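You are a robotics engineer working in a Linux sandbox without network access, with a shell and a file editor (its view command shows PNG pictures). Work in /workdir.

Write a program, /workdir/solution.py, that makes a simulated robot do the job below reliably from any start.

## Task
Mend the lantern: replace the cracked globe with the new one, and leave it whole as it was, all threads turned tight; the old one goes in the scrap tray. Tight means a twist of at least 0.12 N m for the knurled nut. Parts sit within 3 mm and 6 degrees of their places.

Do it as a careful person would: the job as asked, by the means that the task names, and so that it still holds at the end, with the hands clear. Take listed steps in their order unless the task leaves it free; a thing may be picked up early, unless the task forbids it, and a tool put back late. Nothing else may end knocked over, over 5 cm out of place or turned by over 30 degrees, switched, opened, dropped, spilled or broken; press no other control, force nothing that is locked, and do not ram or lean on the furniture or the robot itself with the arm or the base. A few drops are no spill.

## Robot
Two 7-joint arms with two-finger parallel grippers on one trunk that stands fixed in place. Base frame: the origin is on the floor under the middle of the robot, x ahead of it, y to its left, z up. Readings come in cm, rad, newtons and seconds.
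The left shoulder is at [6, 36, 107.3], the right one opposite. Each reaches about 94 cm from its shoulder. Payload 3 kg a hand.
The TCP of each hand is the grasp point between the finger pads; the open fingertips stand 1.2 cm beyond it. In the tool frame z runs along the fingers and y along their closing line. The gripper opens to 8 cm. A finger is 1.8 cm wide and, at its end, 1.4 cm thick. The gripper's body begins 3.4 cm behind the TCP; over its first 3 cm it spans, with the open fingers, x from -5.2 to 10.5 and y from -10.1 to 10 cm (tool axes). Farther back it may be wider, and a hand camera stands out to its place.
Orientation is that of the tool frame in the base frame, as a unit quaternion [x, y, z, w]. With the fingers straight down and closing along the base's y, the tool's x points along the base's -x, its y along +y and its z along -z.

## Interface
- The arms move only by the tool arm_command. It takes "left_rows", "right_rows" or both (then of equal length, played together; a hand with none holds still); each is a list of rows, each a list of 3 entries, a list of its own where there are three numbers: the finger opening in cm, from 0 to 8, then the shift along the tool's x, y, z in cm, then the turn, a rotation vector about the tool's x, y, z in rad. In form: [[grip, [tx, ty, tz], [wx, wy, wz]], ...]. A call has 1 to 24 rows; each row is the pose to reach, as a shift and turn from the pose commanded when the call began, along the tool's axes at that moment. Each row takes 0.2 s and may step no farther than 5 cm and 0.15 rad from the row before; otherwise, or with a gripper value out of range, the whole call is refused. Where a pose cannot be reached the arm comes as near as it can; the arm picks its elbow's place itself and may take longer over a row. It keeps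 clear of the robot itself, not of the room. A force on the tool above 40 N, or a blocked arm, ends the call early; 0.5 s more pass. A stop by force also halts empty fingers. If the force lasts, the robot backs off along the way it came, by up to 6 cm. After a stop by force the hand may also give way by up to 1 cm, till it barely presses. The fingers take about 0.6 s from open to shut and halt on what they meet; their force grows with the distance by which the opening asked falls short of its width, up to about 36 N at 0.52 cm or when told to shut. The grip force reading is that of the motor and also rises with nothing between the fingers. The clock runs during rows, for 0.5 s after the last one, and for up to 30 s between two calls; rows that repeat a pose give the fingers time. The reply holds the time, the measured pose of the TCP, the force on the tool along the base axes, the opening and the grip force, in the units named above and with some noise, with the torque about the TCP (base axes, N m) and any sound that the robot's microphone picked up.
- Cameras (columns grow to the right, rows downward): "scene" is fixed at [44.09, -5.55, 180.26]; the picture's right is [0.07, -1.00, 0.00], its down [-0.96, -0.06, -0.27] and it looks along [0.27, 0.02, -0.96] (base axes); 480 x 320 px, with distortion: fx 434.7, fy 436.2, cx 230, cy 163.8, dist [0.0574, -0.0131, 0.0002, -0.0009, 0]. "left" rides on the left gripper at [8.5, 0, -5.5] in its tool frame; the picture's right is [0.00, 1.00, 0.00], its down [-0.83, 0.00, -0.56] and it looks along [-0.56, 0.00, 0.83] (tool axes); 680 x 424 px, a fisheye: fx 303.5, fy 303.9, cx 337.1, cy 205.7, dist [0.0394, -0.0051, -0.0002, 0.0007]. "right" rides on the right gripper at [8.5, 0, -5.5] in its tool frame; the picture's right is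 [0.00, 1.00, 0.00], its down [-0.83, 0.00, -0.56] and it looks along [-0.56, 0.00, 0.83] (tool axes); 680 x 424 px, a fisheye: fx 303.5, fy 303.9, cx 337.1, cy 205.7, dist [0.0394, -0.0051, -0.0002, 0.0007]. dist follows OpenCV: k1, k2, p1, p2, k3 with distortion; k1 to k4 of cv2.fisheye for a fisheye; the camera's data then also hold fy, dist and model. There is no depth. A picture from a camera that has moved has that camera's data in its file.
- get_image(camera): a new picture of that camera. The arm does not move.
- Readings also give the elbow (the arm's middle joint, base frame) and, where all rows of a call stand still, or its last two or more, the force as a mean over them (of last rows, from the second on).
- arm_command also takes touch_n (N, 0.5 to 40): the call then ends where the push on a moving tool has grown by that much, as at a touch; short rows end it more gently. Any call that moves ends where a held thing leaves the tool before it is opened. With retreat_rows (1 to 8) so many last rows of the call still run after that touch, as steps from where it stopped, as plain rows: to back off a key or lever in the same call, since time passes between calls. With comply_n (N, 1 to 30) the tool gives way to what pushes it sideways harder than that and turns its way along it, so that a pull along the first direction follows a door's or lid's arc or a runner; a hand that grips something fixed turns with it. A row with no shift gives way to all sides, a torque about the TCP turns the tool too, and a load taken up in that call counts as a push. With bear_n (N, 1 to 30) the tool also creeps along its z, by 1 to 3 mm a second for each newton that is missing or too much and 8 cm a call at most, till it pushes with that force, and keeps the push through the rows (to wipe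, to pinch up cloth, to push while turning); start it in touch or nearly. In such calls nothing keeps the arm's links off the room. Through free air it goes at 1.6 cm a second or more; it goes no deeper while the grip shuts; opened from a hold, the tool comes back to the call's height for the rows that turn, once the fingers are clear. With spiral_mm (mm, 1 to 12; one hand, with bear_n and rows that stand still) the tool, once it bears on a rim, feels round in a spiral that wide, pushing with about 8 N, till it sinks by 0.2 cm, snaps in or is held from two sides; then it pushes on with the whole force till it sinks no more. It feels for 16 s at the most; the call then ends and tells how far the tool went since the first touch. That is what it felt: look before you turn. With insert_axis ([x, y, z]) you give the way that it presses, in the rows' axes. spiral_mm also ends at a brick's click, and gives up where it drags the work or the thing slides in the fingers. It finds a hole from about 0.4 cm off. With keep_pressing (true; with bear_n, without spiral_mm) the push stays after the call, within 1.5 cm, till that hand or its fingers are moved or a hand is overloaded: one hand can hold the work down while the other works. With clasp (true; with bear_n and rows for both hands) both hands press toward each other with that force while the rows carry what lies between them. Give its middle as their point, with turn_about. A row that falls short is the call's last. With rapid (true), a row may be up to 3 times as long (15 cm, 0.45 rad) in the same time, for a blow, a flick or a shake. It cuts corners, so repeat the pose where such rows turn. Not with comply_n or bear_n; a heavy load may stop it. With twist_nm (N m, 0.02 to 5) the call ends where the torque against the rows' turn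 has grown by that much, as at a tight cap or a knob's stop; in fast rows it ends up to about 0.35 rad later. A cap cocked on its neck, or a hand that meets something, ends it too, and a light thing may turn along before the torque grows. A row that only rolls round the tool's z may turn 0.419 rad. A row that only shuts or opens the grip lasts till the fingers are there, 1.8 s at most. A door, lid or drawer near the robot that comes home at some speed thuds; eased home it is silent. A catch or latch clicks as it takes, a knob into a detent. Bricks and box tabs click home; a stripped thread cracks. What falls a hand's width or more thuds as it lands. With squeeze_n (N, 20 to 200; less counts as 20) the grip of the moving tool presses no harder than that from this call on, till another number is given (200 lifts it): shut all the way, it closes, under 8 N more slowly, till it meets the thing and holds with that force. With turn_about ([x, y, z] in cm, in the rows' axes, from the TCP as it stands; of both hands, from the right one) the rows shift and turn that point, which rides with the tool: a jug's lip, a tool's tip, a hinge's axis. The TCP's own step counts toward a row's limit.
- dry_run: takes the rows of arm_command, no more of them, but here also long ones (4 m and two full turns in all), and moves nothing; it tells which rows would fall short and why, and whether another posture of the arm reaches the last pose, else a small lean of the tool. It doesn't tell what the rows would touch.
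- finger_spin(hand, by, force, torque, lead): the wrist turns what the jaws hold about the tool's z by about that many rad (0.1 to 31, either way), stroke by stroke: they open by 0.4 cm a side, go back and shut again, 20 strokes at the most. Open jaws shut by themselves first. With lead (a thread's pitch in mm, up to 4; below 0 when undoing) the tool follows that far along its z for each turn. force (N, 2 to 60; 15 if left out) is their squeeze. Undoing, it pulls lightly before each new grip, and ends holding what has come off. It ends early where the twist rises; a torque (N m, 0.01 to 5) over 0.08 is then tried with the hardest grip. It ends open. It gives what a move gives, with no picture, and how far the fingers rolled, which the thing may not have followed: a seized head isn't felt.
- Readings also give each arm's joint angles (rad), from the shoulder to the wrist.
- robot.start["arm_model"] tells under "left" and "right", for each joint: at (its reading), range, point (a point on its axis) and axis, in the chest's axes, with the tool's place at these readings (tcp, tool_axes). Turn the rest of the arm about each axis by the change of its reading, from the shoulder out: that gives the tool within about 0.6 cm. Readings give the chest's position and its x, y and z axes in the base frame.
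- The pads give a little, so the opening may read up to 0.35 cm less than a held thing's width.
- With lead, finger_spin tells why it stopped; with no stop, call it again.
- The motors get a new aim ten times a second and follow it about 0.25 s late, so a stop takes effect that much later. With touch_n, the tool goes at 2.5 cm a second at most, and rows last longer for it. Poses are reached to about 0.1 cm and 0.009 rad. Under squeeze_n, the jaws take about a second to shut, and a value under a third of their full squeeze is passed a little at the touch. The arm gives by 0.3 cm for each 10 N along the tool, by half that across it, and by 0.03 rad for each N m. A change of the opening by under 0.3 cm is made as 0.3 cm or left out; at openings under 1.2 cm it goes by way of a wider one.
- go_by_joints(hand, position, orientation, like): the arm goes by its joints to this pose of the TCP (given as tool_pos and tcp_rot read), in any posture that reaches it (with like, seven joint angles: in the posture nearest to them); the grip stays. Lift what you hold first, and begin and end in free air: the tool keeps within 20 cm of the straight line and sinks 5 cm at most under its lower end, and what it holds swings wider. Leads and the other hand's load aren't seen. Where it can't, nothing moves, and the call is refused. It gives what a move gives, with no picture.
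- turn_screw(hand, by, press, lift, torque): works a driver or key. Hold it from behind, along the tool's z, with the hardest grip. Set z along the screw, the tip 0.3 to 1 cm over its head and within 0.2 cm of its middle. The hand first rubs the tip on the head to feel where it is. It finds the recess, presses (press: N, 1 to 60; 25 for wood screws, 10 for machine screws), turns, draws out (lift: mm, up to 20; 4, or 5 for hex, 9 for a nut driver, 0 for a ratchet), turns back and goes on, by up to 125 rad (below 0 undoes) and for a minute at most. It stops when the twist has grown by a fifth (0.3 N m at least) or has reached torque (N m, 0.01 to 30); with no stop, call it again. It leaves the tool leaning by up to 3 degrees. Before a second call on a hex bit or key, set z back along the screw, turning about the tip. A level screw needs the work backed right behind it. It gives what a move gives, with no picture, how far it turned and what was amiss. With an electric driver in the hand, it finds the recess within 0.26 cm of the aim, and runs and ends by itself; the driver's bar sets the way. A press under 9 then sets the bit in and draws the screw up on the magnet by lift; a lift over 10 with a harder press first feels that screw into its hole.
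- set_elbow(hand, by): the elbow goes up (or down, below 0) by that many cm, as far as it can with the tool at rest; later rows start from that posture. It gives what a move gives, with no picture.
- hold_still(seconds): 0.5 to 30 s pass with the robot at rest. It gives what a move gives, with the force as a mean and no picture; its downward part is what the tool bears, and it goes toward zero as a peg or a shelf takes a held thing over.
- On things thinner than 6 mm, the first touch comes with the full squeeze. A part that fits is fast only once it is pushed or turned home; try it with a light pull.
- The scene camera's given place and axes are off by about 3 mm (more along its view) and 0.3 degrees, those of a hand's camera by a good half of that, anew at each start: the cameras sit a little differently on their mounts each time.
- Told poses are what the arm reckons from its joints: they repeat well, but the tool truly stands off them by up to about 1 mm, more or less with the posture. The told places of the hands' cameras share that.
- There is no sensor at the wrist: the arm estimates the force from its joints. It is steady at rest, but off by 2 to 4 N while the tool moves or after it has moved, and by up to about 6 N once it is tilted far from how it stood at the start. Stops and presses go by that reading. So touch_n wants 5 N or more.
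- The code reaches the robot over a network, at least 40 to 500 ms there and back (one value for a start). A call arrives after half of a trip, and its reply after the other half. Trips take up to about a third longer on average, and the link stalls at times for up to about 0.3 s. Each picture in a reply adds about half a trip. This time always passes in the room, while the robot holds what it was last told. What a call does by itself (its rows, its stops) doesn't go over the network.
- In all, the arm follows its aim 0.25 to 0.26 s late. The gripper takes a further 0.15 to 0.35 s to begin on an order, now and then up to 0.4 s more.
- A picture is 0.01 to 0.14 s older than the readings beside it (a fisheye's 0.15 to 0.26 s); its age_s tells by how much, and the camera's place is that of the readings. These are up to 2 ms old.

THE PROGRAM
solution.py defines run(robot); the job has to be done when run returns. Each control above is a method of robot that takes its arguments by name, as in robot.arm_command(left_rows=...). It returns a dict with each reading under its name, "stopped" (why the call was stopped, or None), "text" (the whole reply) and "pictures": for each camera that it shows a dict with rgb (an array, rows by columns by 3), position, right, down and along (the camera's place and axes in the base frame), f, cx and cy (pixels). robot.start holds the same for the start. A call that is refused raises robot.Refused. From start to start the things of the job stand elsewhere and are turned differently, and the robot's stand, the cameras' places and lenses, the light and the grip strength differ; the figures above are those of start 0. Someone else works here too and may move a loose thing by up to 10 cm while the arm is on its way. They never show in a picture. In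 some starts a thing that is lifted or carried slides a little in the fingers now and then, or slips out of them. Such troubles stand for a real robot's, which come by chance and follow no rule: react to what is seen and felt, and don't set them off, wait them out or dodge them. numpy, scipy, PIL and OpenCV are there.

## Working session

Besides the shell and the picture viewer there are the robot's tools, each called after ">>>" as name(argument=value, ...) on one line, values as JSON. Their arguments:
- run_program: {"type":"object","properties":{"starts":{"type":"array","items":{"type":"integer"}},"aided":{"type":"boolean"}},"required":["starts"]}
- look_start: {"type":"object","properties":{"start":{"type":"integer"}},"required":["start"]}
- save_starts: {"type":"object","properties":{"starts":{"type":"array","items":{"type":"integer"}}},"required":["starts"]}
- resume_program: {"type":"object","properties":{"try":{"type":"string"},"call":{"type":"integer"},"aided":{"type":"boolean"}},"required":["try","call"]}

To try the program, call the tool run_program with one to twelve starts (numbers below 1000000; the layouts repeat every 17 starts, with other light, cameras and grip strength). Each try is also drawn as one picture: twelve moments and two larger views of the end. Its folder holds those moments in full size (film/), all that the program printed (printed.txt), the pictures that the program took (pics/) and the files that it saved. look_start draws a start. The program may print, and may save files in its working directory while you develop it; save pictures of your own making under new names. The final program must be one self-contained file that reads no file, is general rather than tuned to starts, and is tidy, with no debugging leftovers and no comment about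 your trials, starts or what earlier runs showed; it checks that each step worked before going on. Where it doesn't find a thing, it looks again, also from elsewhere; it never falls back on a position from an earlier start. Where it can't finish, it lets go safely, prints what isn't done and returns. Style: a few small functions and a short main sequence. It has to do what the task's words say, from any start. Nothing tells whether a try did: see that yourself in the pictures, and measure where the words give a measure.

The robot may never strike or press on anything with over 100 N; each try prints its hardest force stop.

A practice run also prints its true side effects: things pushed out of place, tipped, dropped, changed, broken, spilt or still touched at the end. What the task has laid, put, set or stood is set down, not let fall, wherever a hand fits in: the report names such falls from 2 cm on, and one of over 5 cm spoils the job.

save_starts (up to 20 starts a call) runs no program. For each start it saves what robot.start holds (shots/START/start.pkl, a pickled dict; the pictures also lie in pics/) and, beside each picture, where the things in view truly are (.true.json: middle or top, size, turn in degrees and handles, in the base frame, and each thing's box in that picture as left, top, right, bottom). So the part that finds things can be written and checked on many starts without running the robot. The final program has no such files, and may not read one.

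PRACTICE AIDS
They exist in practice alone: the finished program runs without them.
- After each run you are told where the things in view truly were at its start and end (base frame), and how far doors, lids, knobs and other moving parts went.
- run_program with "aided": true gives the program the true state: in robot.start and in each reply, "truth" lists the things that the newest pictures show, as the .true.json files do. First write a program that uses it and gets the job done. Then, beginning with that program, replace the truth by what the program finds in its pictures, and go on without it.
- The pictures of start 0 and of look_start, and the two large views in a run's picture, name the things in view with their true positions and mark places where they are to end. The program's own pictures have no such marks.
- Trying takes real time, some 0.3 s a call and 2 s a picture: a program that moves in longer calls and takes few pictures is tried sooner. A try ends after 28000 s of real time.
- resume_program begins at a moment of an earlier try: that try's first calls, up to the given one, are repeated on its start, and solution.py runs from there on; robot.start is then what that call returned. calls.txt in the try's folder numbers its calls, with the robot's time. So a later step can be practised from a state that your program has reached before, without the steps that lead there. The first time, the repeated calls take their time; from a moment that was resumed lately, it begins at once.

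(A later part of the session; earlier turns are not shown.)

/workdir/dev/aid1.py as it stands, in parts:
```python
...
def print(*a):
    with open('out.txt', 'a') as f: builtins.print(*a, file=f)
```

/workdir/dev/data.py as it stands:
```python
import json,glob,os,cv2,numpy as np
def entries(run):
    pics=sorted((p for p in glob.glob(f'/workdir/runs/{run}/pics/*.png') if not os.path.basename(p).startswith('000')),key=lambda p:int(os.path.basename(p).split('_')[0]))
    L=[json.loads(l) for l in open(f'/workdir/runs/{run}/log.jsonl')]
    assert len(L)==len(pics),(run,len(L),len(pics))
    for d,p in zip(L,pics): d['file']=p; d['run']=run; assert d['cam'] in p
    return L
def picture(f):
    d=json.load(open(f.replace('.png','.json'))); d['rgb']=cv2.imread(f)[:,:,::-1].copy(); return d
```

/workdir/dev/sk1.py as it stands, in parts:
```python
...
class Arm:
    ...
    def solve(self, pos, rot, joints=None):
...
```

```bash
cd /workdir; mkdir -p dev/src; cat > dev/src/1_see.py <<'E'
"""Mend the lantern: nut and hood off, cracked globe into the scrap tray, new globe in, hood on, nut tight.

The right hand does the work; the left one stands by and lends its camera. Lengths are in cm.
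"""
from dataclasses import dataclass, field

import cv2
import numpy as np
from scipy.ndimage import distance_transform_edt, map_coordinates, maximum_filter
from scipy.spatial.transform import Rotation as Rot

UP, STILL = np.array([0.0, 0.0, 1.0]), np.zeros(3)
CELL = 0.5
GRID = np.stack(np.meshgrid(np.arange(40, 115, CELL), np.arange(-80, 60, CELL), [0.0], indexing="ij"), -1)[:, :, 0]

# The parts are turned shapes: a colour and a profile of (radius, height) pairs from foot to top.
NUT = [(0, 0), (0.88, 0), (0.88, 0.6), (1.2, 0.601), (1.2, 1.73), (0.83, 2.1), (0, 2.1)]
HOOD = [(0, 0.15), (4.96, 0.15), (4.96, 0.3), (1.9, 2.3), (1.9, 4.0), (0, 4.0)]
GLOBE = [(0, 0), (2.9, 0), (2.9, 7.5), (0, 7.5)]
TANK = [(0, 0.6), (5.08, 0.6), (5.08, 3.8), (4.7, 4.5), (2.3, 5.9), (0, 5.9)]
ROD = [(0, 15.0), (0.26, 15.0), (0.26, 20.4), (0, 20.4)]
TRAY = np.array([6.5, 8.5, 3.5])  # half width, half length, height


class Mishap(Exception):
    """A step went wrong in a way that a fresh attempt may cure."""


def unit(vectors):
    return vectors / np.maximum(np.linalg.norm(vectors, axis=-1, keepdims=True), 1e-9)


def apart(a, b):
    """Horizontal distance."""
    return np.linalg.norm(a[..., :2] - b[..., :2], axis=-1)


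# ---------------------------------------------------------------- seeing

class View:
    """A hand camera's picture; colours are taken relative to the wood of the table."""

    def __init__(self, picture, wood=0.0, mount=STILL):
        self.lens, self.wood = picture, wood
        self.axes = Rot.from_matrix([picture["right"], picture["down"], picture["along"]]).as_matrix()
        self.eye = picture["position"] + mount @ self.axes
        red, green, blue = np.log(cv2.GaussianBlur(picture["rgb"].astype(np.float32), (0, 0), 0.8) + 12).T
        self.layers = green, blue - red, green - (red + blue) / 2

    def colours(self, points):
        """Brightness, blueness and greenness where the points appear; NaN outside the picture."""
        x, y, z = np.moveaxis((points - self.eye) @ self.axes.T, -1, 0)
        aside = np.hypot(x, y) + 1e-9
        angle = np.arctan2(aside, z)
        scale = angle * np.polyval([*self.lens["dist"][::-1], 1], angle**2) / aside
        pixels = [self.lens["f"] * x * scale + self.lens["cx"] - 0.5, self.lens["fy"] * y * scale + self.lens["cy"] - 0.5]
        values = np.stack([map_coordinates(layer, pixels, order=1, cval=np.nan) for layer in self.layers], -1)
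        return np.where(angle[..., None] < 1.08, values - self.wood, np.nan)

    def likeness(self, tint, points):
        light, blue, green = np.moveaxis(self.colours(points), -1, 0)
        if tint == "glass":
            return ((blue + 4 * green) / 0.3).clip(-0.5, 2.5)
        return {"blue": (blue - 0.35) / 0.3,
                "brass": (2 * green - blue - 0.25) / 0.4,
                "soot": (-light - 0.3) / 0.5,
                "grey": np.minimum(blue - 0.1, 0.7 - blue) / 0.15,
                "wood": (0.2 - np.abs(blue)) / 0.1 - (-light - 0.6).clip(0) * 4}[tint].clip(0, 1)


def outline(profile, foot, up, eye):
    """Points on the silhouette of a turned shape as seen from the eye, and their outward normals."""
    r, z = np.array(profile, float).T
    nr, nz = unit(np.c_[np.diff(z), -np.diff(r)]).T
    height = (eye - foot) @ up
    front = eye - foot - height * up
    spokes = unit(np.array([front, np.cross(up, front)]))
    spacing, points, normals = 0.06 + r.max() / 12, [], []
    for k in range(1, len(nr)):
        grazing = (r[k] - nz[k] * (height - z[k]) / nr[k]) / np.linalg.norm(front) if nr[k] else np.inf
        if abs(grazing) < 1:
            count = int(np.hypot(r[k + 1] - r[k], z[k + 1] - z[k]) / spacing) + 3
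            flank = np.linspace((r[k], z[k]), (r[k + 1], z[k + 1]), count)[1:-1]
            for side in (-1, 1):
                plane = np.array([(grazing, side * np.sqrt(1 - grazing**2)) @ spokes, up])
                points.append(flank @ plane)
                normals.append(np.tile((nr[k], nz[k]) @ plane, (len(flank), 1)))
        if nr[k - 1] * nz[k] > nz[k - 1] * nr[k]:
            angles = np.arange(0, 2 * np.pi, spacing / r[k])
            out = np.c_[np.cos(angles), np.sin(angles)] @ spokes
            rim = r[k] * out + z[k] * up
            ray, below, above = foot + rim - eye, nr[k - 1] * out + nz[k - 1] * up, nr[k] * out + nz[k] * up
            across = unit(np.cross(np.cross(up, out), ray))
            shows = (below * ray).sum(1) * (above * ray).sum(1) < 0
            points.append(rim[shows])
            normals.append((across * np.sign((across * (below + above)).sum(1, keepdims=True)))[shows])
    return foot + np.vstack(points), np.vstack(normals)


def unhidden(points, tint, eye, solids):
    """Which points have no solid in front of them and none of their own colour behind them."""
    free = np.ones(len(points), bool)
    for colour, profile, foot, up in solids:
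        depths = np.arange(-20, 20 if colour == tint else 0, 0.4)
        sight = points[:, None] + depths[:, None] * unit(points - eye)[:, None] - foot
        height, (r, z) = sight @ up, np.array(profile[1:-1]).T
        free &= ((sight**2).sum(-1) - height**2 >= np.interp(height, z, r, 0, 0) ** 2 - 1e-6).all(1)
    return free


def edges(view, tint, points, normals, reach):
    """For outline points in the picture: which they are, the way to the best edge, its strength, a pixel's size."""
    pixel = np.linalg.norm(points - view.eye, axis=1) / view.lens["f"]
    count = int(reach / pixel.mean()) + 2
    steps = np.arange(-count - 3, count + 4)
    lines = view.likeness(tint, points[:, None] + (steps * pixel[:, None])[..., None] * normals[:, None])
    seen = ~np.isnan(lines).any(1)
    windows = np.lib.stride_tricks.sliding_window_view(lines[seen], 7, axis=1)
    drop, steps = (windows @ [0.3, 0.4, 0.3, 0, -0.3, -0.4, -0.3]).clip(0), steps[3:-3]
    best = np.argmax(drop * np.exp(-((steps / count) ** 2)), axis=1)
    peak = drop**2 * (np.abs(steps - steps[best, None]) <= 2) + 1e-9
    return seen, peak @ steps / peak.sum(1) * pixel[seen], drop[np.arange(len(best)), best].clip(0, 1), pixel[seen]


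def freedom(shift, turn=STILL, mount=0.0, axes=np.eye(3)):
    """How far a fit may be expected to shift and turn a part (along the given axes) and shift the camera."""
    return np.r_[shift, turn, [mount] * 3][:, None] * np.kron(np.eye(3), axes)


@dataclass
class Fit:
    foot: np.ndarray
    up: np.ndarray
    support: float = 0.0  # the share of the outline that lies on edges
    mount: np.ndarray = field(default_factory=lambda: STILL)


def fit(views, shapes, foot, up, free, others=(), reach=0.7):
    """Move the shapes until their outlines lie on the edges in the views."""
    pose, spent = Fit(foot, up), np.zeros(9)
    for reach in (reach, 0.6 * reach, 0.3, 0.2, 0.2):
        solids = [(tint, profile, pose.foot, pose.up) for tint, profile in shapes] + list(others)
        pivot, found = pose.foot + shapes[0][1][-1][1] / 2 * pose.up, [np.zeros((0, 12))]
        for view in views:
            for tint, profile in shapes:
                points, normals = outline(profile, pose.foot - pose.mount @ view.axes, pose.up, view.eye)
                points = points + pose.mount @ view.axes
                keep = unhidden(points + 0.08 * normals, tint, view.eye + pose.mount @ view.axes, solids)
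                if keep.any():
                    seen, *edge = edges(view, tint, points[keep] - pose.mount @ view.axes, normals[keep], reach)
                    points, normals = points[keep][seen], normals[keep][seen]
                    found.append(np.column_stack([normals, np.cross(points - pivot, normals), -normals @ view.axes.T, *edge]))
        found = np.vstack(found)
        slopes, (gap, strength, pixel), step = found[:, :9] @ free.T, found[:, 9:].T, np.zeros(9)
        if len(found) < 12:
            return Fit(foot, up)
        for _ in range(4):
            weight = strength**2 / (1 + (3 * (gap - slopes @ step) / reach) ** 2) / (0.01 + 4 * pixel**2)
            step = np.linalg.solve(slopes.T * weight @ slopes + np.eye(9), slopes.T @ (weight * gap) - spent)
        spent += step
        shift, turn, mount = np.split(step @ free, 3)
        turn = Rot.from_rotvec(turn)
        support = np.mean(strength * np.exp(-(((gap - slopes @ step) / (0.05 + pixel)) ** 2)))
        pose = Fit(pivot + shift + turn.apply(pose.foot - pivot), turn.apply(pose.up), support, pose.mount + mount)
    return pose


def presence(view, shapes, feet):
    """How much the view looks as if the shapes stood at each of these places: their colour inside, none beside."""
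    side, scores = unit(np.cross(feet - view.eye, UP)), []
    for tint, profile in shapes:
        r, z = np.array(profile[1:-1]).T
        heights = np.linspace(z[0], z[-1], 5)[1:4]
        inside = [feet + h * UP + s * np.interp(h, z, r) * side for h in heights for s in (-0.6, 0, 0.6)]
        beside = [feet + heights[0] * UP + s * (1.15 * r.max() + 0.4) * side for s in (-1, 1)]
        inside, beside = view.likeness(tint, np.array(inside)), view.likeness(tint, np.array(beside))
        scores.append((inside - beside.mean(0)).clip(-1, 1).mean(0) - np.abs(beside[0] - beside[1]) / 4)
    return np.nan_to_num(np.mean(scores, axis=0))


def candidates(views, shapes, level, allowed=True, count=6):
    """The likeliest places at this level, each with its score and the two views that agree on it."""
    scores = np.array([presence(view, shapes, GRID + level * UP) for view in views])
    second = np.sort(scores, axis=0)[-2] * allowed
    peaks = np.argwhere((second == maximum_filter(second, 7)) & (second > 0.1))
    peaks = sorted(map(tuple, peaks), key=lambda peak: -second[peak])[:count]
    return [(second[p], GRID[p] + level * UP, [views[k] for k in np.argsort(scores[:, p[0], p[1]])[-2:]]) for p in peaks]


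def find_tray(views, table):
    """Middle and axes of the grey rectangle with wood round it, or None."""
    grey = np.min([np.nan_to_num(view.likeness("grey", GRID + (table + 2.5) * UP), nan=1.0) for view in views], axis=0)
    offsets = np.stack(np.mgrid[-28:29, -28:29], -1) * CELL
    best = 0.55, None
    for angle in np.radians(np.arange(0, 180, 10)):
        axes = Rot.from_rotvec(angle * UP).as_matrix().T
        beyond = (np.abs(offsets @ axes[:2, :2].T) - TRAY[:2]).max(-1)
        inside, around = beyond < 0, (beyond > 0) & (beyond < 2.5)
        score = cv2.filter2D(grey, -1, inside / inside.sum() - around / around.sum())
        if score.max() > best[0]:
            best = score.max(), (GRID.reshape(-1, 3)[score.argmax()] + table * UP, axes)
    return best[1]

E
cat > /tmp/v/t1.py <<'E'
import sys,time,pickle; sys.path.insert(0,'dev')
from data import *
exec(open('dev/src/1_see.py').read())
np.set_printoptions(precision=2,suppress=True,linewidth=200)
def raised(p,h): return [(r,z+h) for r,z in p]
WHOLE=[('blue',raised(HOOD,15.6)),('brass',raised(NUT,19.6)),('blue',TANK)]
def woodof(p): return np.nanmedian(View(p).colours(GRID[40:90,70:200]+74*UP),axis=(0,1))
def tfoot(e,n,h): return np.array(e['T'][n]['centre'])-h/2*UP
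RUNS=[os.path.basename(r) for r in sorted(glob.glob('runs/01[12]_start*'))]
def setup(run):
    W={c:woodof(picture(f'runs/{run}/pics/000_{c}.png')) for c in('left','right')}
    E=entries(run); C=[e for e in E if e['tag']=='hood:calib']; L=np.r_[C[0]['T']['lantern hood']['centre'][:2],74]
    return W,E,C,L
if __name__=='__main__':
  for run in RUNS:
    W,E,C,L=setup(run); t=time.time()
    V=[View(picture(f'runs/{run}/pics/000_{c}.png'),W[c]) for c in W]
    c=max((x for z in np.arange(68,81,1.5) for x in candidates(V,WHOLE,z,count=1)),key=lambda x:x[0]); t=time.time()-t
    f=fit(c[2],WHOLE,c[1],UP,freedom([1,1,1]),reach=1.0)
    V=[View(picture(e['file']),W['right']) for e in C]
    g=fit(V,WHOLE,f.foot,UP,freedom([1,1,1],mount=0.2))
    g3=fit([V[i] for i in (0,1,2,4)],WHOLE,f.foot,UP,freedom([1,1,1],mount=0.2))
    O=[View(picture(e['file']),W['right'],g.mount) for e in E if 'overview' in e['tag']][:2]
    G=tfoot(E[2],'new globe',7.5); cs=candidates(O,[('glass',GLOBE)],g.foot[2],apart(GRID,L)>7)
    fs=[fit(x[2],[('glass',GLOBE)],x[1],UP,freedom([1,1,.05]),reach=1.0) for x in cs]
    tr=find_tray(O,74); tl=[find_tray([View(picture(e['file']),W['left'])],74) for e in E if e['cam']=='left' and e['held']=='cracked globe'][:1]
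    print(run[4:],'%.1fs %.2f'%(t,c[0]),f.foot-L,'%.2f'%f.support,'cal',g.foot-L,g.mount,'%.2f'%g.support,g3.mount-g.mount,'\n    globe',[('%.1f'%apart(a.foot,G),'%.2f'%x[0],'%.2f'%a.support) for a,x in zip(fs,cs)][:4],'tray',[t and (t[0]-L-[0,36,0])[:2].tolist()+[round(t[1][0,1],1)] for t in [tr]+tl])
E
time python3 /tmp/v/t1.py | sed "s/'//g; s/np.float64//g"
```

```text
start12 4.1s 0.37 [ 0.27 -0.06 -0.  ] 0.44 cal [ 0.05 -0.05 -0.03] [-0.02 -0.15 -0.11] 0.70 [ 0.   -0.02 -0.  ] 
    globe [(21.3, 0.86, 0.10), (23.2, 0.68, 0.04), (24.6, 0.66, 0.19), (28.9, 0.64, 0.21)] tray [[0.5, 1.0, (0.0)], [1.0, -0.5, (0.0)]]
start3 4.0s 0.75 [ 0.18  0.33 -0.41] 0.74 cal [-0.    0.02  0.01] [-0.06  0.05  0.05] 0.73 [ 0.   -0.01 -0.  ] 
    globe [(31.1, 0.95, 0.06), (65.4, 0.70, 0.13), (37.1, 0.67, 0.20), (0.0, 0.66, 0.36)] tray [[0.5, 1.0, (0.0)], [0.5, 0.0, (0.0)]]
start5 4.2s 0.87 [ 0.08 -0.41 -0.02] 0.65 cal [-0.01 -0.04  0.04] [ 0.16 -0.17 -0.09] 0.64 [ 0.01 -0.02 -0.01] 
    globe [(39.5, 0.67, 0.13), (42.3, 0.66, 0.14), (68.0, 0.61, 0.13), (71.7, 0.60, 0.17)] tray [[0.5, 1.0, (0.0)], [0.5, -1.0, (0.0)]]
start0 3.8s 0.92 [-0.1   0.24 -0.06] 0.58 cal [ 0.04 -0.03 -0.17] [-0.19 -0.09 -0.07] 0.71 [ 0.01 -0.01  0.  ] 
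    globe [(69.0, 0.69, 0.16), (13.6, 0.68, 0.05), (40.6, 0.64, 0.21), (15.9, 0.63, 0.07)] tray [[0.5, 0.5, (0.0)], [0.5, -0.5, (0.0)]]
start1 4.0s 0.80 [-0.06  0.07 -0.19] 0.48 cal [ 0.02 -0.08 -0.14] [-0.07  0.11  0.07] 0.71 [ 0.   -0.01 -0.  ] 
    globe [(0.1, 0.79, 0.32), (60.4, 0.69, 0.15), (64.9, 0.67, 0.21), (15.3, 0.66, 0.11)] tray [[0.5, 0.5, (0.0)], [1.5, -0.5, (0.0)]]
start10 3.8s 0.90 [-0.27 -0.02  0.01] 0.63 cal [ 0.01 -0.   -0.1 ] [-0.09  0.09  0.06] 0.71 [ 0.   -0.01 -0.01] 
    globe [(0.2, 0.72, 0.31), (58.3, 0.71, 0.15), (0.0, 0.70, 0.31), (30.2, 0.67, 0.13)] tray [[0.5, 0.5, (0.0)]]
start11 3.6s 0.88 [ 0.15 -0.11 -0.21] 0.68 cal [ 0.04 -0.01 -0.03] [ 0.05 -0.18 -0.09] 0.62 [ 0.   -0.02 -0.01] 
    globe [(33.7, 0.66, 0.15), (15.3, 0.64, 0.05), (0.1, 0.62, 0.34), (27.4, 0.61, 0.15)] tray [[0.5, 1.0, (0.0)], [0.5, 0.0, (0.0)]]
start13 3.5s 0.44 [ 0.39 -0.01 -0.27] 0.43 cal [ 0.06  0.01 -0.05] [-0.03 -0.09 -0.06] 0.66 [ 0.01 -0.    0.  ] 
    globe [(32.6, 0.84, 0.15), (0.5, 0.80, 0.26), (39.7, 0.71, 0.20), (24.3, 0.70, 0.17)] tray [[0.5, 1.0, (0.0)], [1.0, -1.0, (0.0)]]
start14 3.3s 0.83 [ 0.04  0.04 -0.08] 0.61 cal [ 0.16 -0.02 -0.01] [-0.05  0.06  0.03] 0.70 [-0.  0.  0.] 
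    globe [(0.4, 0.74, 0.36), (19.2, 0.74, 0.12), (25.3, 0.70, 0.17), (26.8, 0.63, 0.20)] tray [[0.5, 1.0, (0.0)], [1.0, -0.5, (0.0)]]
start2 3.4s 0.82 [ 0.11  0.01 -0.44] 0.67 cal [ 0.05  0.03 -0.44] [-0.02  0.06  0.05] 0.70 [ 0.   -0.01 -0.02] 
    globe [(0.2, 0.75, 0.37), (61.9, 0.69, 0.13), (35.6, 0.67, 0.20), (32.8, 0.65, 0.21)] tray [[0.5, 0.5, (0.0)], [1.0, -0.5, (0.0)]]
start4 3.1s 0.95 [ 0.25 -0.03 -0.07] 0.55 cal [ 0.03 -0.04  0.18] [ 0.01 -0.05 -0.05] 0.70 [ 0.   -0.01 -0.01] 
    globe [(28.8, 0.71, 0.10), (65.0, 0.66, 0.13), (0.5, 0.65, 0.24), (0.1, 0.61, 0.34)] tray [[0.5, 1.0, (0.0)], [1.0, -0.5, (0.0)]]
start6 3.1s 0.91 [0.22 0.19 0.08] 0.65 cal [ 0.05 -0.03  0.33] [-0.03  0.09  0.09] 0.73 [-0. -0. -0.] 
    globe [(44.4, 0.72, 0.09), (38.9, 0.71, 0.12), (13.9, 0.65, 0.05), (49.2, 0.65, 0.19)] tray [[0.5, 1.5, (0.0)], [1.0, -0.5, (0.0)]]
start7 3.3s 0.89 [0.4  0.21 0.07] 0.72 cal [ 0.05 -0.02  0.07] [-0.09 -0.16 -0.12] 0.72 [0.   0.   0.01] 
    globe [(0.2, 0.75, 0.35), (15.1, 0.68, 0.11), (17.9, 0.57, 0.04), (27.8, 0.54, 0.18)] tray [[0.5, 1.0, (0.0)], [1.5, -0.5, (0.0)]]
start8 3.2s 0.84 [ 0.45 -0.24 -0.76] 0.68 cal [ 0.07 -0.14 -0.07] [0.11 0.1  0.09] 0.67 [ 0.   -0.01 -0.01] 
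    globe [(23.9, 0.91, 0.08), (56.9, 0.70, 0.13), (27.5, 0.65, 0.20), (14.4, 0.65, 0.19)] tray [[0.5, 0.5, (0.0)], [0.5, 0.0, (0.0)]]
start9 3.2s 0.89 [ 0.14 -0.27  0.05] 0.62 cal [0.05 0.01 0.26] [0.3  0.09 0.07] 0.72 [ 0. -0. -0.] 
    globe [(0.3, 0.81, 0.33), (60.4, 0.70, 0.13), (25.9, 0.65, 0.15), (21.3, 0.64, 0.20)] tray [[0.5, 1.0, (0.0)], [0.5, -0.5, (0.0)]]
real	1m5.963s
user	1m2.455s
sys	0m3.363s
```

```bash
cd /workdir; ls; ls dev dev/src; cat dev/src/1_see.py
```

```text
dev
pics
runs
shots
solution.py
start0
dev:
aid1.py
base.py
cam.py
data.py
e1.py
e2.py
e3.py
e4.py
e5.py
e6.py
e7.py
e8.py
kin.py
mont.py
per.py
short.py
sk1.py
src
x1.py
x2.py

dev/src:
1_see.py
"""Mend the lantern: nut and hood off, cracked globe into the scrap tray, new globe in, hood on, nut tight.

The right hand does the work; the left one stands by and lends its camera. Lengths are in cm.
"""
from dataclasses import dataclass, field

import cv2
import numpy as np
from scipy.ndimage import distance_transform_edt, map_coordinates, maximum_filter
from scipy.spatial.transform import Rotation as Rot

UP, STILL = np.array([0.0, 0.0, 1.0]), np.zeros(3)
CELL = 0.5
GRID = np.stack(np.meshgrid(np.arange(40, 115, CELL), np.arange(-80, 60, CELL), [0.0], indexing="ij"), -1)[:, :, 0]

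# The parts are turned shapes: a colour and a profile of (radius, height) pairs from foot to top.
NUT = [(0, 0), (0.88, 0), (0.88, 0.6), (1.2, 0.601), (1.2, 1.73), (0.83, 2.1), (0, 2.1)]
HOOD = [(0, 0.15), (4.96, 0.15), (4.96, 0.3), (1.9, 2.3), (1.9, 4.0), (0, 4.0)]
GLOBE = [(0, 0), (2.9, 0), (2.9, 7.5), (0, 7.5)]
TANK = [(0, 0.6), (5.08, 0.6), (5.08, 3.8), (4.7, 4.5), (2.3, 5.9), (0, 5.9)]
ROD = [(0, 15.0), (0.26, 15.0), (0.26, 20.4), (0, 20.4)]
TRAY = np.array([6.5, 8.5, 3.5])  # half width, half length, height


class Mishap(Exception):
    """A step went wrong in a way that a fresh attempt may cure."""


def unit(vectors):
    return vectors / np.maximum(np.linalg.norm(vectors, axis=-1, keepdims=True), 1e-9)


def apart(a, b):
    """Horizontal distance."""
    return np.linalg.norm(a[..., :2] - b[..., :2], axis=-1)


# ---------------------------------------------------------------- seeing

class View:
    """A hand camera's picture; colours are taken relative to the wood of the table."""

    def __init__(self, picture, wood=0.0, mount=STILL):
        self.lens, self.wood = picture, wood
        self.axes = Rot.from_matrix([picture["right"], picture["down"], picture["along"]]).as_matrix()
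        self.eye = picture["position"] + mount @ self.axes
        red, green, blue = np.log(cv2.GaussianBlur(picture["rgb"].astype(np.float32), (0, 0), 0.8) + 12).T
        self.layers = green, blue - red, green - (red + blue) / 2

    def colours(self, points):
        """Brightness, blueness and greenness where the points appear; NaN outside the picture."""
        x, y, z = np.moveaxis((points - self.eye) @ self.axes.T, -1, 0)
        aside = np.hypot(x, y) + 1e-9
        angle = np.arctan2(aside, z)
        scale = angle * np.polyval([*self.lens["dist"][::-1], 1], angle**2) / aside
        pixels = [self.lens["f"] * x * scale + self.lens["cx"] - 0.5, self.lens["fy"] * y * scale + self.lens["cy"] - 0.5]
        values = np.stack([map_coordinates(layer, pixels, order=1, cval=np.nan) for layer in self.layers], -1)
        return np.where(angle[..., None] < 1.08, values - self.wood, np.nan)

    def likeness(self, tint, points):
        light, blue, green = np.moveaxis(self.colours(points), -1, 0)
        if tint == "glass":
            return ((blue + 4 * green) / 0.3).clip(-0.5, 2.5)
        return {"blue": (blue - 0.35) / 0.3,
                "brass": (2 * green - blue - 0.25) / 0.4,
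                "soot": (-light - 0.3) / 0.5,
                "grey": np.minimum(blue - 0.1, 0.7 - blue) / 0.15,
                "wood": (0.2 - np.abs(blue)) / 0.1 - (-light - 0.6).clip(0) * 4}[tint].clip(0, 1)


def outline(profile, foot, up, eye):
    """Points on the silhouette of a turned shape as seen from the eye, and their outward normals."""
    r, z = np.array(profile, float).T
    nr, nz = unit(np.c_[np.diff(z), -np.diff(r)]).T
    height = (eye - foot) @ up
    front = eye - foot - height * up
    spokes = unit(np.array([front, np.cross(up, front)]))
    spacing, points, normals = 0.06 + r.max() / 12, [], []
    for k in range(1, len(nr)):
        grazing = (r[k] - nz[k] * (height - z[k]) / nr[k]) / np.linalg.norm(front) if nr[k] else np.inf
        if abs(grazing) < 1:
            count = int(np.hypot(r[k + 1] - r[k], z[k + 1] - z[k]) / spacing) + 3
            flank = np.linspace((r[k], z[k]), (r[k + 1], z[k + 1]), count)[1:-1]
            for side in (-1, 1):
                plane = np.array([(grazing, side * np.sqrt(1 - grazing**2)) @ spokes, up])
                points.append(flank @ plane)
                normals.append(np.tile((nr[k], nz[k]) @ plane, (len(flank), 1)))
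        if nr[k - 1] * nz[k] > nz[k - 1] * nr[k]:
            angles = np.arange(0, 2 * np.pi, spacing / r[k])
            out = np.c_[np.cos(angles), np.sin(angles)] @ spokes
            rim = r[k] * out + z[k] * up
            ray, below, above = foot + rim - eye, nr[k - 1] * out + nz[k - 1] * up, nr[k] * out + nz[k] * up
            across = unit(np.cross(np.cross(up, out), ray))
            shows = (below * ray).sum(1) * (above * ray).sum(1) < 0
            points.append(rim[shows])
            normals.append((across * np.sign((across * (below + above)).sum(1, keepdims=True)))[shows])
    return foot + np.vstack(points), np.vstack(normals)


def unhidden(points, tint, eye, solids):
    """Which points have no solid in front of them and none of their own colour behind them."""
    free = np.ones(len(points), bool)
    for colour, profile, foot, up in solids:
        depths = np.arange(-20, 20 if colour == tint else 0, 0.4)
        sight = points[:, None] + depths[:, None] * unit(points - eye)[:, None] - foot
        height, (r, z) = sight @ up, np.array(profile[1:-1]).T
        free &= ((sight**2).sum(-1) - height**2 >= np.interp(height, z, r, 0, 0) ** 2 - 1e-6).all(1)
    return free


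def edges(view, tint, points, normals, reach):
    """For outline points in the picture: which they are, the way to the best edge, its strength, a pixel's size."""
    pixel = np.linalg.norm(points - view.eye, axis=1) / view.lens["f"]
    count = int(reach / pixel.mean()) + 2
    steps = np.arange(-count - 3, count + 4)
    lines = view.likeness(tint, points[:, None] + (steps * pixel[:, None])[..., None] * normals[:, None])
    seen = ~np.isnan(lines).any(1)
    windows = np.lib.stride_tricks.sliding_window_view(lines[seen], 7, axis=1)
    drop, steps = (windows @ [0.3, 0.4, 0.3, 0, -0.3, -0.4, -0.3]).clip(0), steps[3:-3]
    best = np.argmax(drop * np.exp(-((steps / count) ** 2)), axis=1)
    peak = drop**2 * (np.abs(steps - steps[best, None]) <= 2) + 1e-9
    return seen, peak @ steps / peak.sum(1) * pixel[seen], drop[np.arange(len(best)), best].clip(0, 1), pixel[seen]


def freedom(shift, turn=STILL, mount=0.0, axes=np.eye(3)):
    """How far a fit may be expected to shift and turn a part (along the given axes) and shift the camera."""
    return np.r_[shift, turn, [mount] * 3][:, None] * np.kron(np.eye(3), axes)


@dataclass
class Fit:
    foot: np.ndarray
    up: np.ndarray
    support: float = 0.0  # the share of the outline that lies on edges
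    mount: np.ndarray = field(default_factory=lambda: STILL)


def fit(views, shapes, foot, up, free, others=(), reach=0.7):
    """Move the shapes until their outlines lie on the edges in the views."""
    pose, spent = Fit(foot, up), np.zeros(9)
    for reach in (reach, 0.6 * reach, 0.3, 0.2, 0.2):
        solids = [(tint, profile, pose.foot, pose.up) for tint, profile in shapes] + list(others)
        pivot, found = pose.foot + shapes[0][1][-1][1] / 2 * pose.up, [np.zeros((0, 12))]
        for view in views:
            for tint, profile in shapes:
                points, normals = outline(profile, pose.foot - pose.mount @ view.axes, pose.up, view.eye)
                points = points + pose.mount @ view.axes
                keep = unhidden(points + 0.08 * normals, tint, view.eye + pose.mount @ view.axes, solids)
                if keep.any():
                    seen, *edge = edges(view, tint, points[keep] - pose.mount @ view.axes, normals[keep], reach)
                    points, normals = points[keep][seen], normals[keep][seen]
                    found.append(np.column_stack([normals, np.cross(points - pivot, normals), -normals @ view.axes.T, *edge]))
        found = np.vstack(found)
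        slopes, (gap, strength, pixel), step = found[:, :9] @ free.T, found[:, 9:].T, np.zeros(9)
        if len(found) < 12:
            return Fit(foot, up)
        for _ in range(4):
            weight = strength**2 / (1 + (3 * (gap - slopes @ step) / reach) ** 2) / (0.01 + 4 * pixel**2)
            step = np.linalg.solve(slopes.T * weight @ slopes + np.eye(9), slopes.T @ (weight * gap) - spent)
        spent += step
        shift, turn, mount = np.split(step @ free, 3)
        turn = Rot.from_rotvec(turn)
        support = np.mean(strength * np.exp(-(((gap - slopes @ step) / (0.05 + pixel)) ** 2)))
        pose = Fit(pivot + shift + turn.apply(pose.foot - pivot), turn.apply(pose.up), support, pose.mount + mount)
    return pose


def presence(view, shapes, feet):
    """How much the view looks as if the shapes stood at each of these places: their colour inside, none beside."""
    side, scores = unit(np.cross(feet - view.eye, UP)), []
    for tint, profile in shapes:
        r, z = np.array(profile[1:-1]).T
        heights = np.linspace(z[0], z[-1], 5)[1:4]
        inside = [feet + h * UP + s * np.interp(h, z, r) * side for h in heights for s in (-0.6, 0, 0.6)]
        beside = [feet + heights[0] * UP + s * (1.15 * r.max() + 0.4) * side for s in (-1, 1)]
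        inside, beside = view.likeness(tint, np.array(inside)), view.likeness(tint, np.array(beside))
        scores.append((inside - beside.mean(0)).clip(-1, 1).mean(0) - np.abs(beside[0] - beside[1]) / 4)
    return np.nan_to_num(np.mean(scores, axis=0))


def candidates(views, shapes, level, allowed=True, count=6):
    """The likeliest places at this level, each with its score and the two views that agree on it."""
    scores = np.array([presence(view, shapes, GRID + level * UP) for view in views])
    second = np.sort(scores, axis=0)[-2] * allowed
    peaks = np.argwhere((second == maximum_filter(second, 7)) & (second > 0.1))
    peaks = sorted(map(tuple, peaks), key=lambda peak: -second[peak])[:count]
    return [(second[p], GRID[p] + level * UP, [views[k] for k in np.argsort(scores[:, p[0], p[1]])[-2:]]) for p in peaks]


def find_tray(views, table):
    """Middle and axes of the grey rectangle with wood round it, or None."""
    grey = np.min([np.nan_to_num(view.likeness("grey", GRID + (table + 2.5) * UP), nan=1.0) for view in views], axis=0)
    offsets = np.stack(np.mgrid[-28:29, -28:29], -1) * CELL
    best = 0.55, None
    for angle in np.radians(np.arange(0, 180, 10)):
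        axes = Rot.from_rotvec(angle * UP).as_matrix().T
        beyond = (np.abs(offsets @ axes[:2, :2].T) - TRAY[:2]).max(-1)
        inside, around = beyond < 0, (beyond > 0) & (beyond < 2.5)
        score = cv2.filter2D(grey, -1, inside / inside.sum() - around / around.sum())
        if score.max() > best[0]:
            best = score.max(), (GRID.reshape(-1, 3)[score.argmax()] + table * UP, axes)
    return best[1]
```

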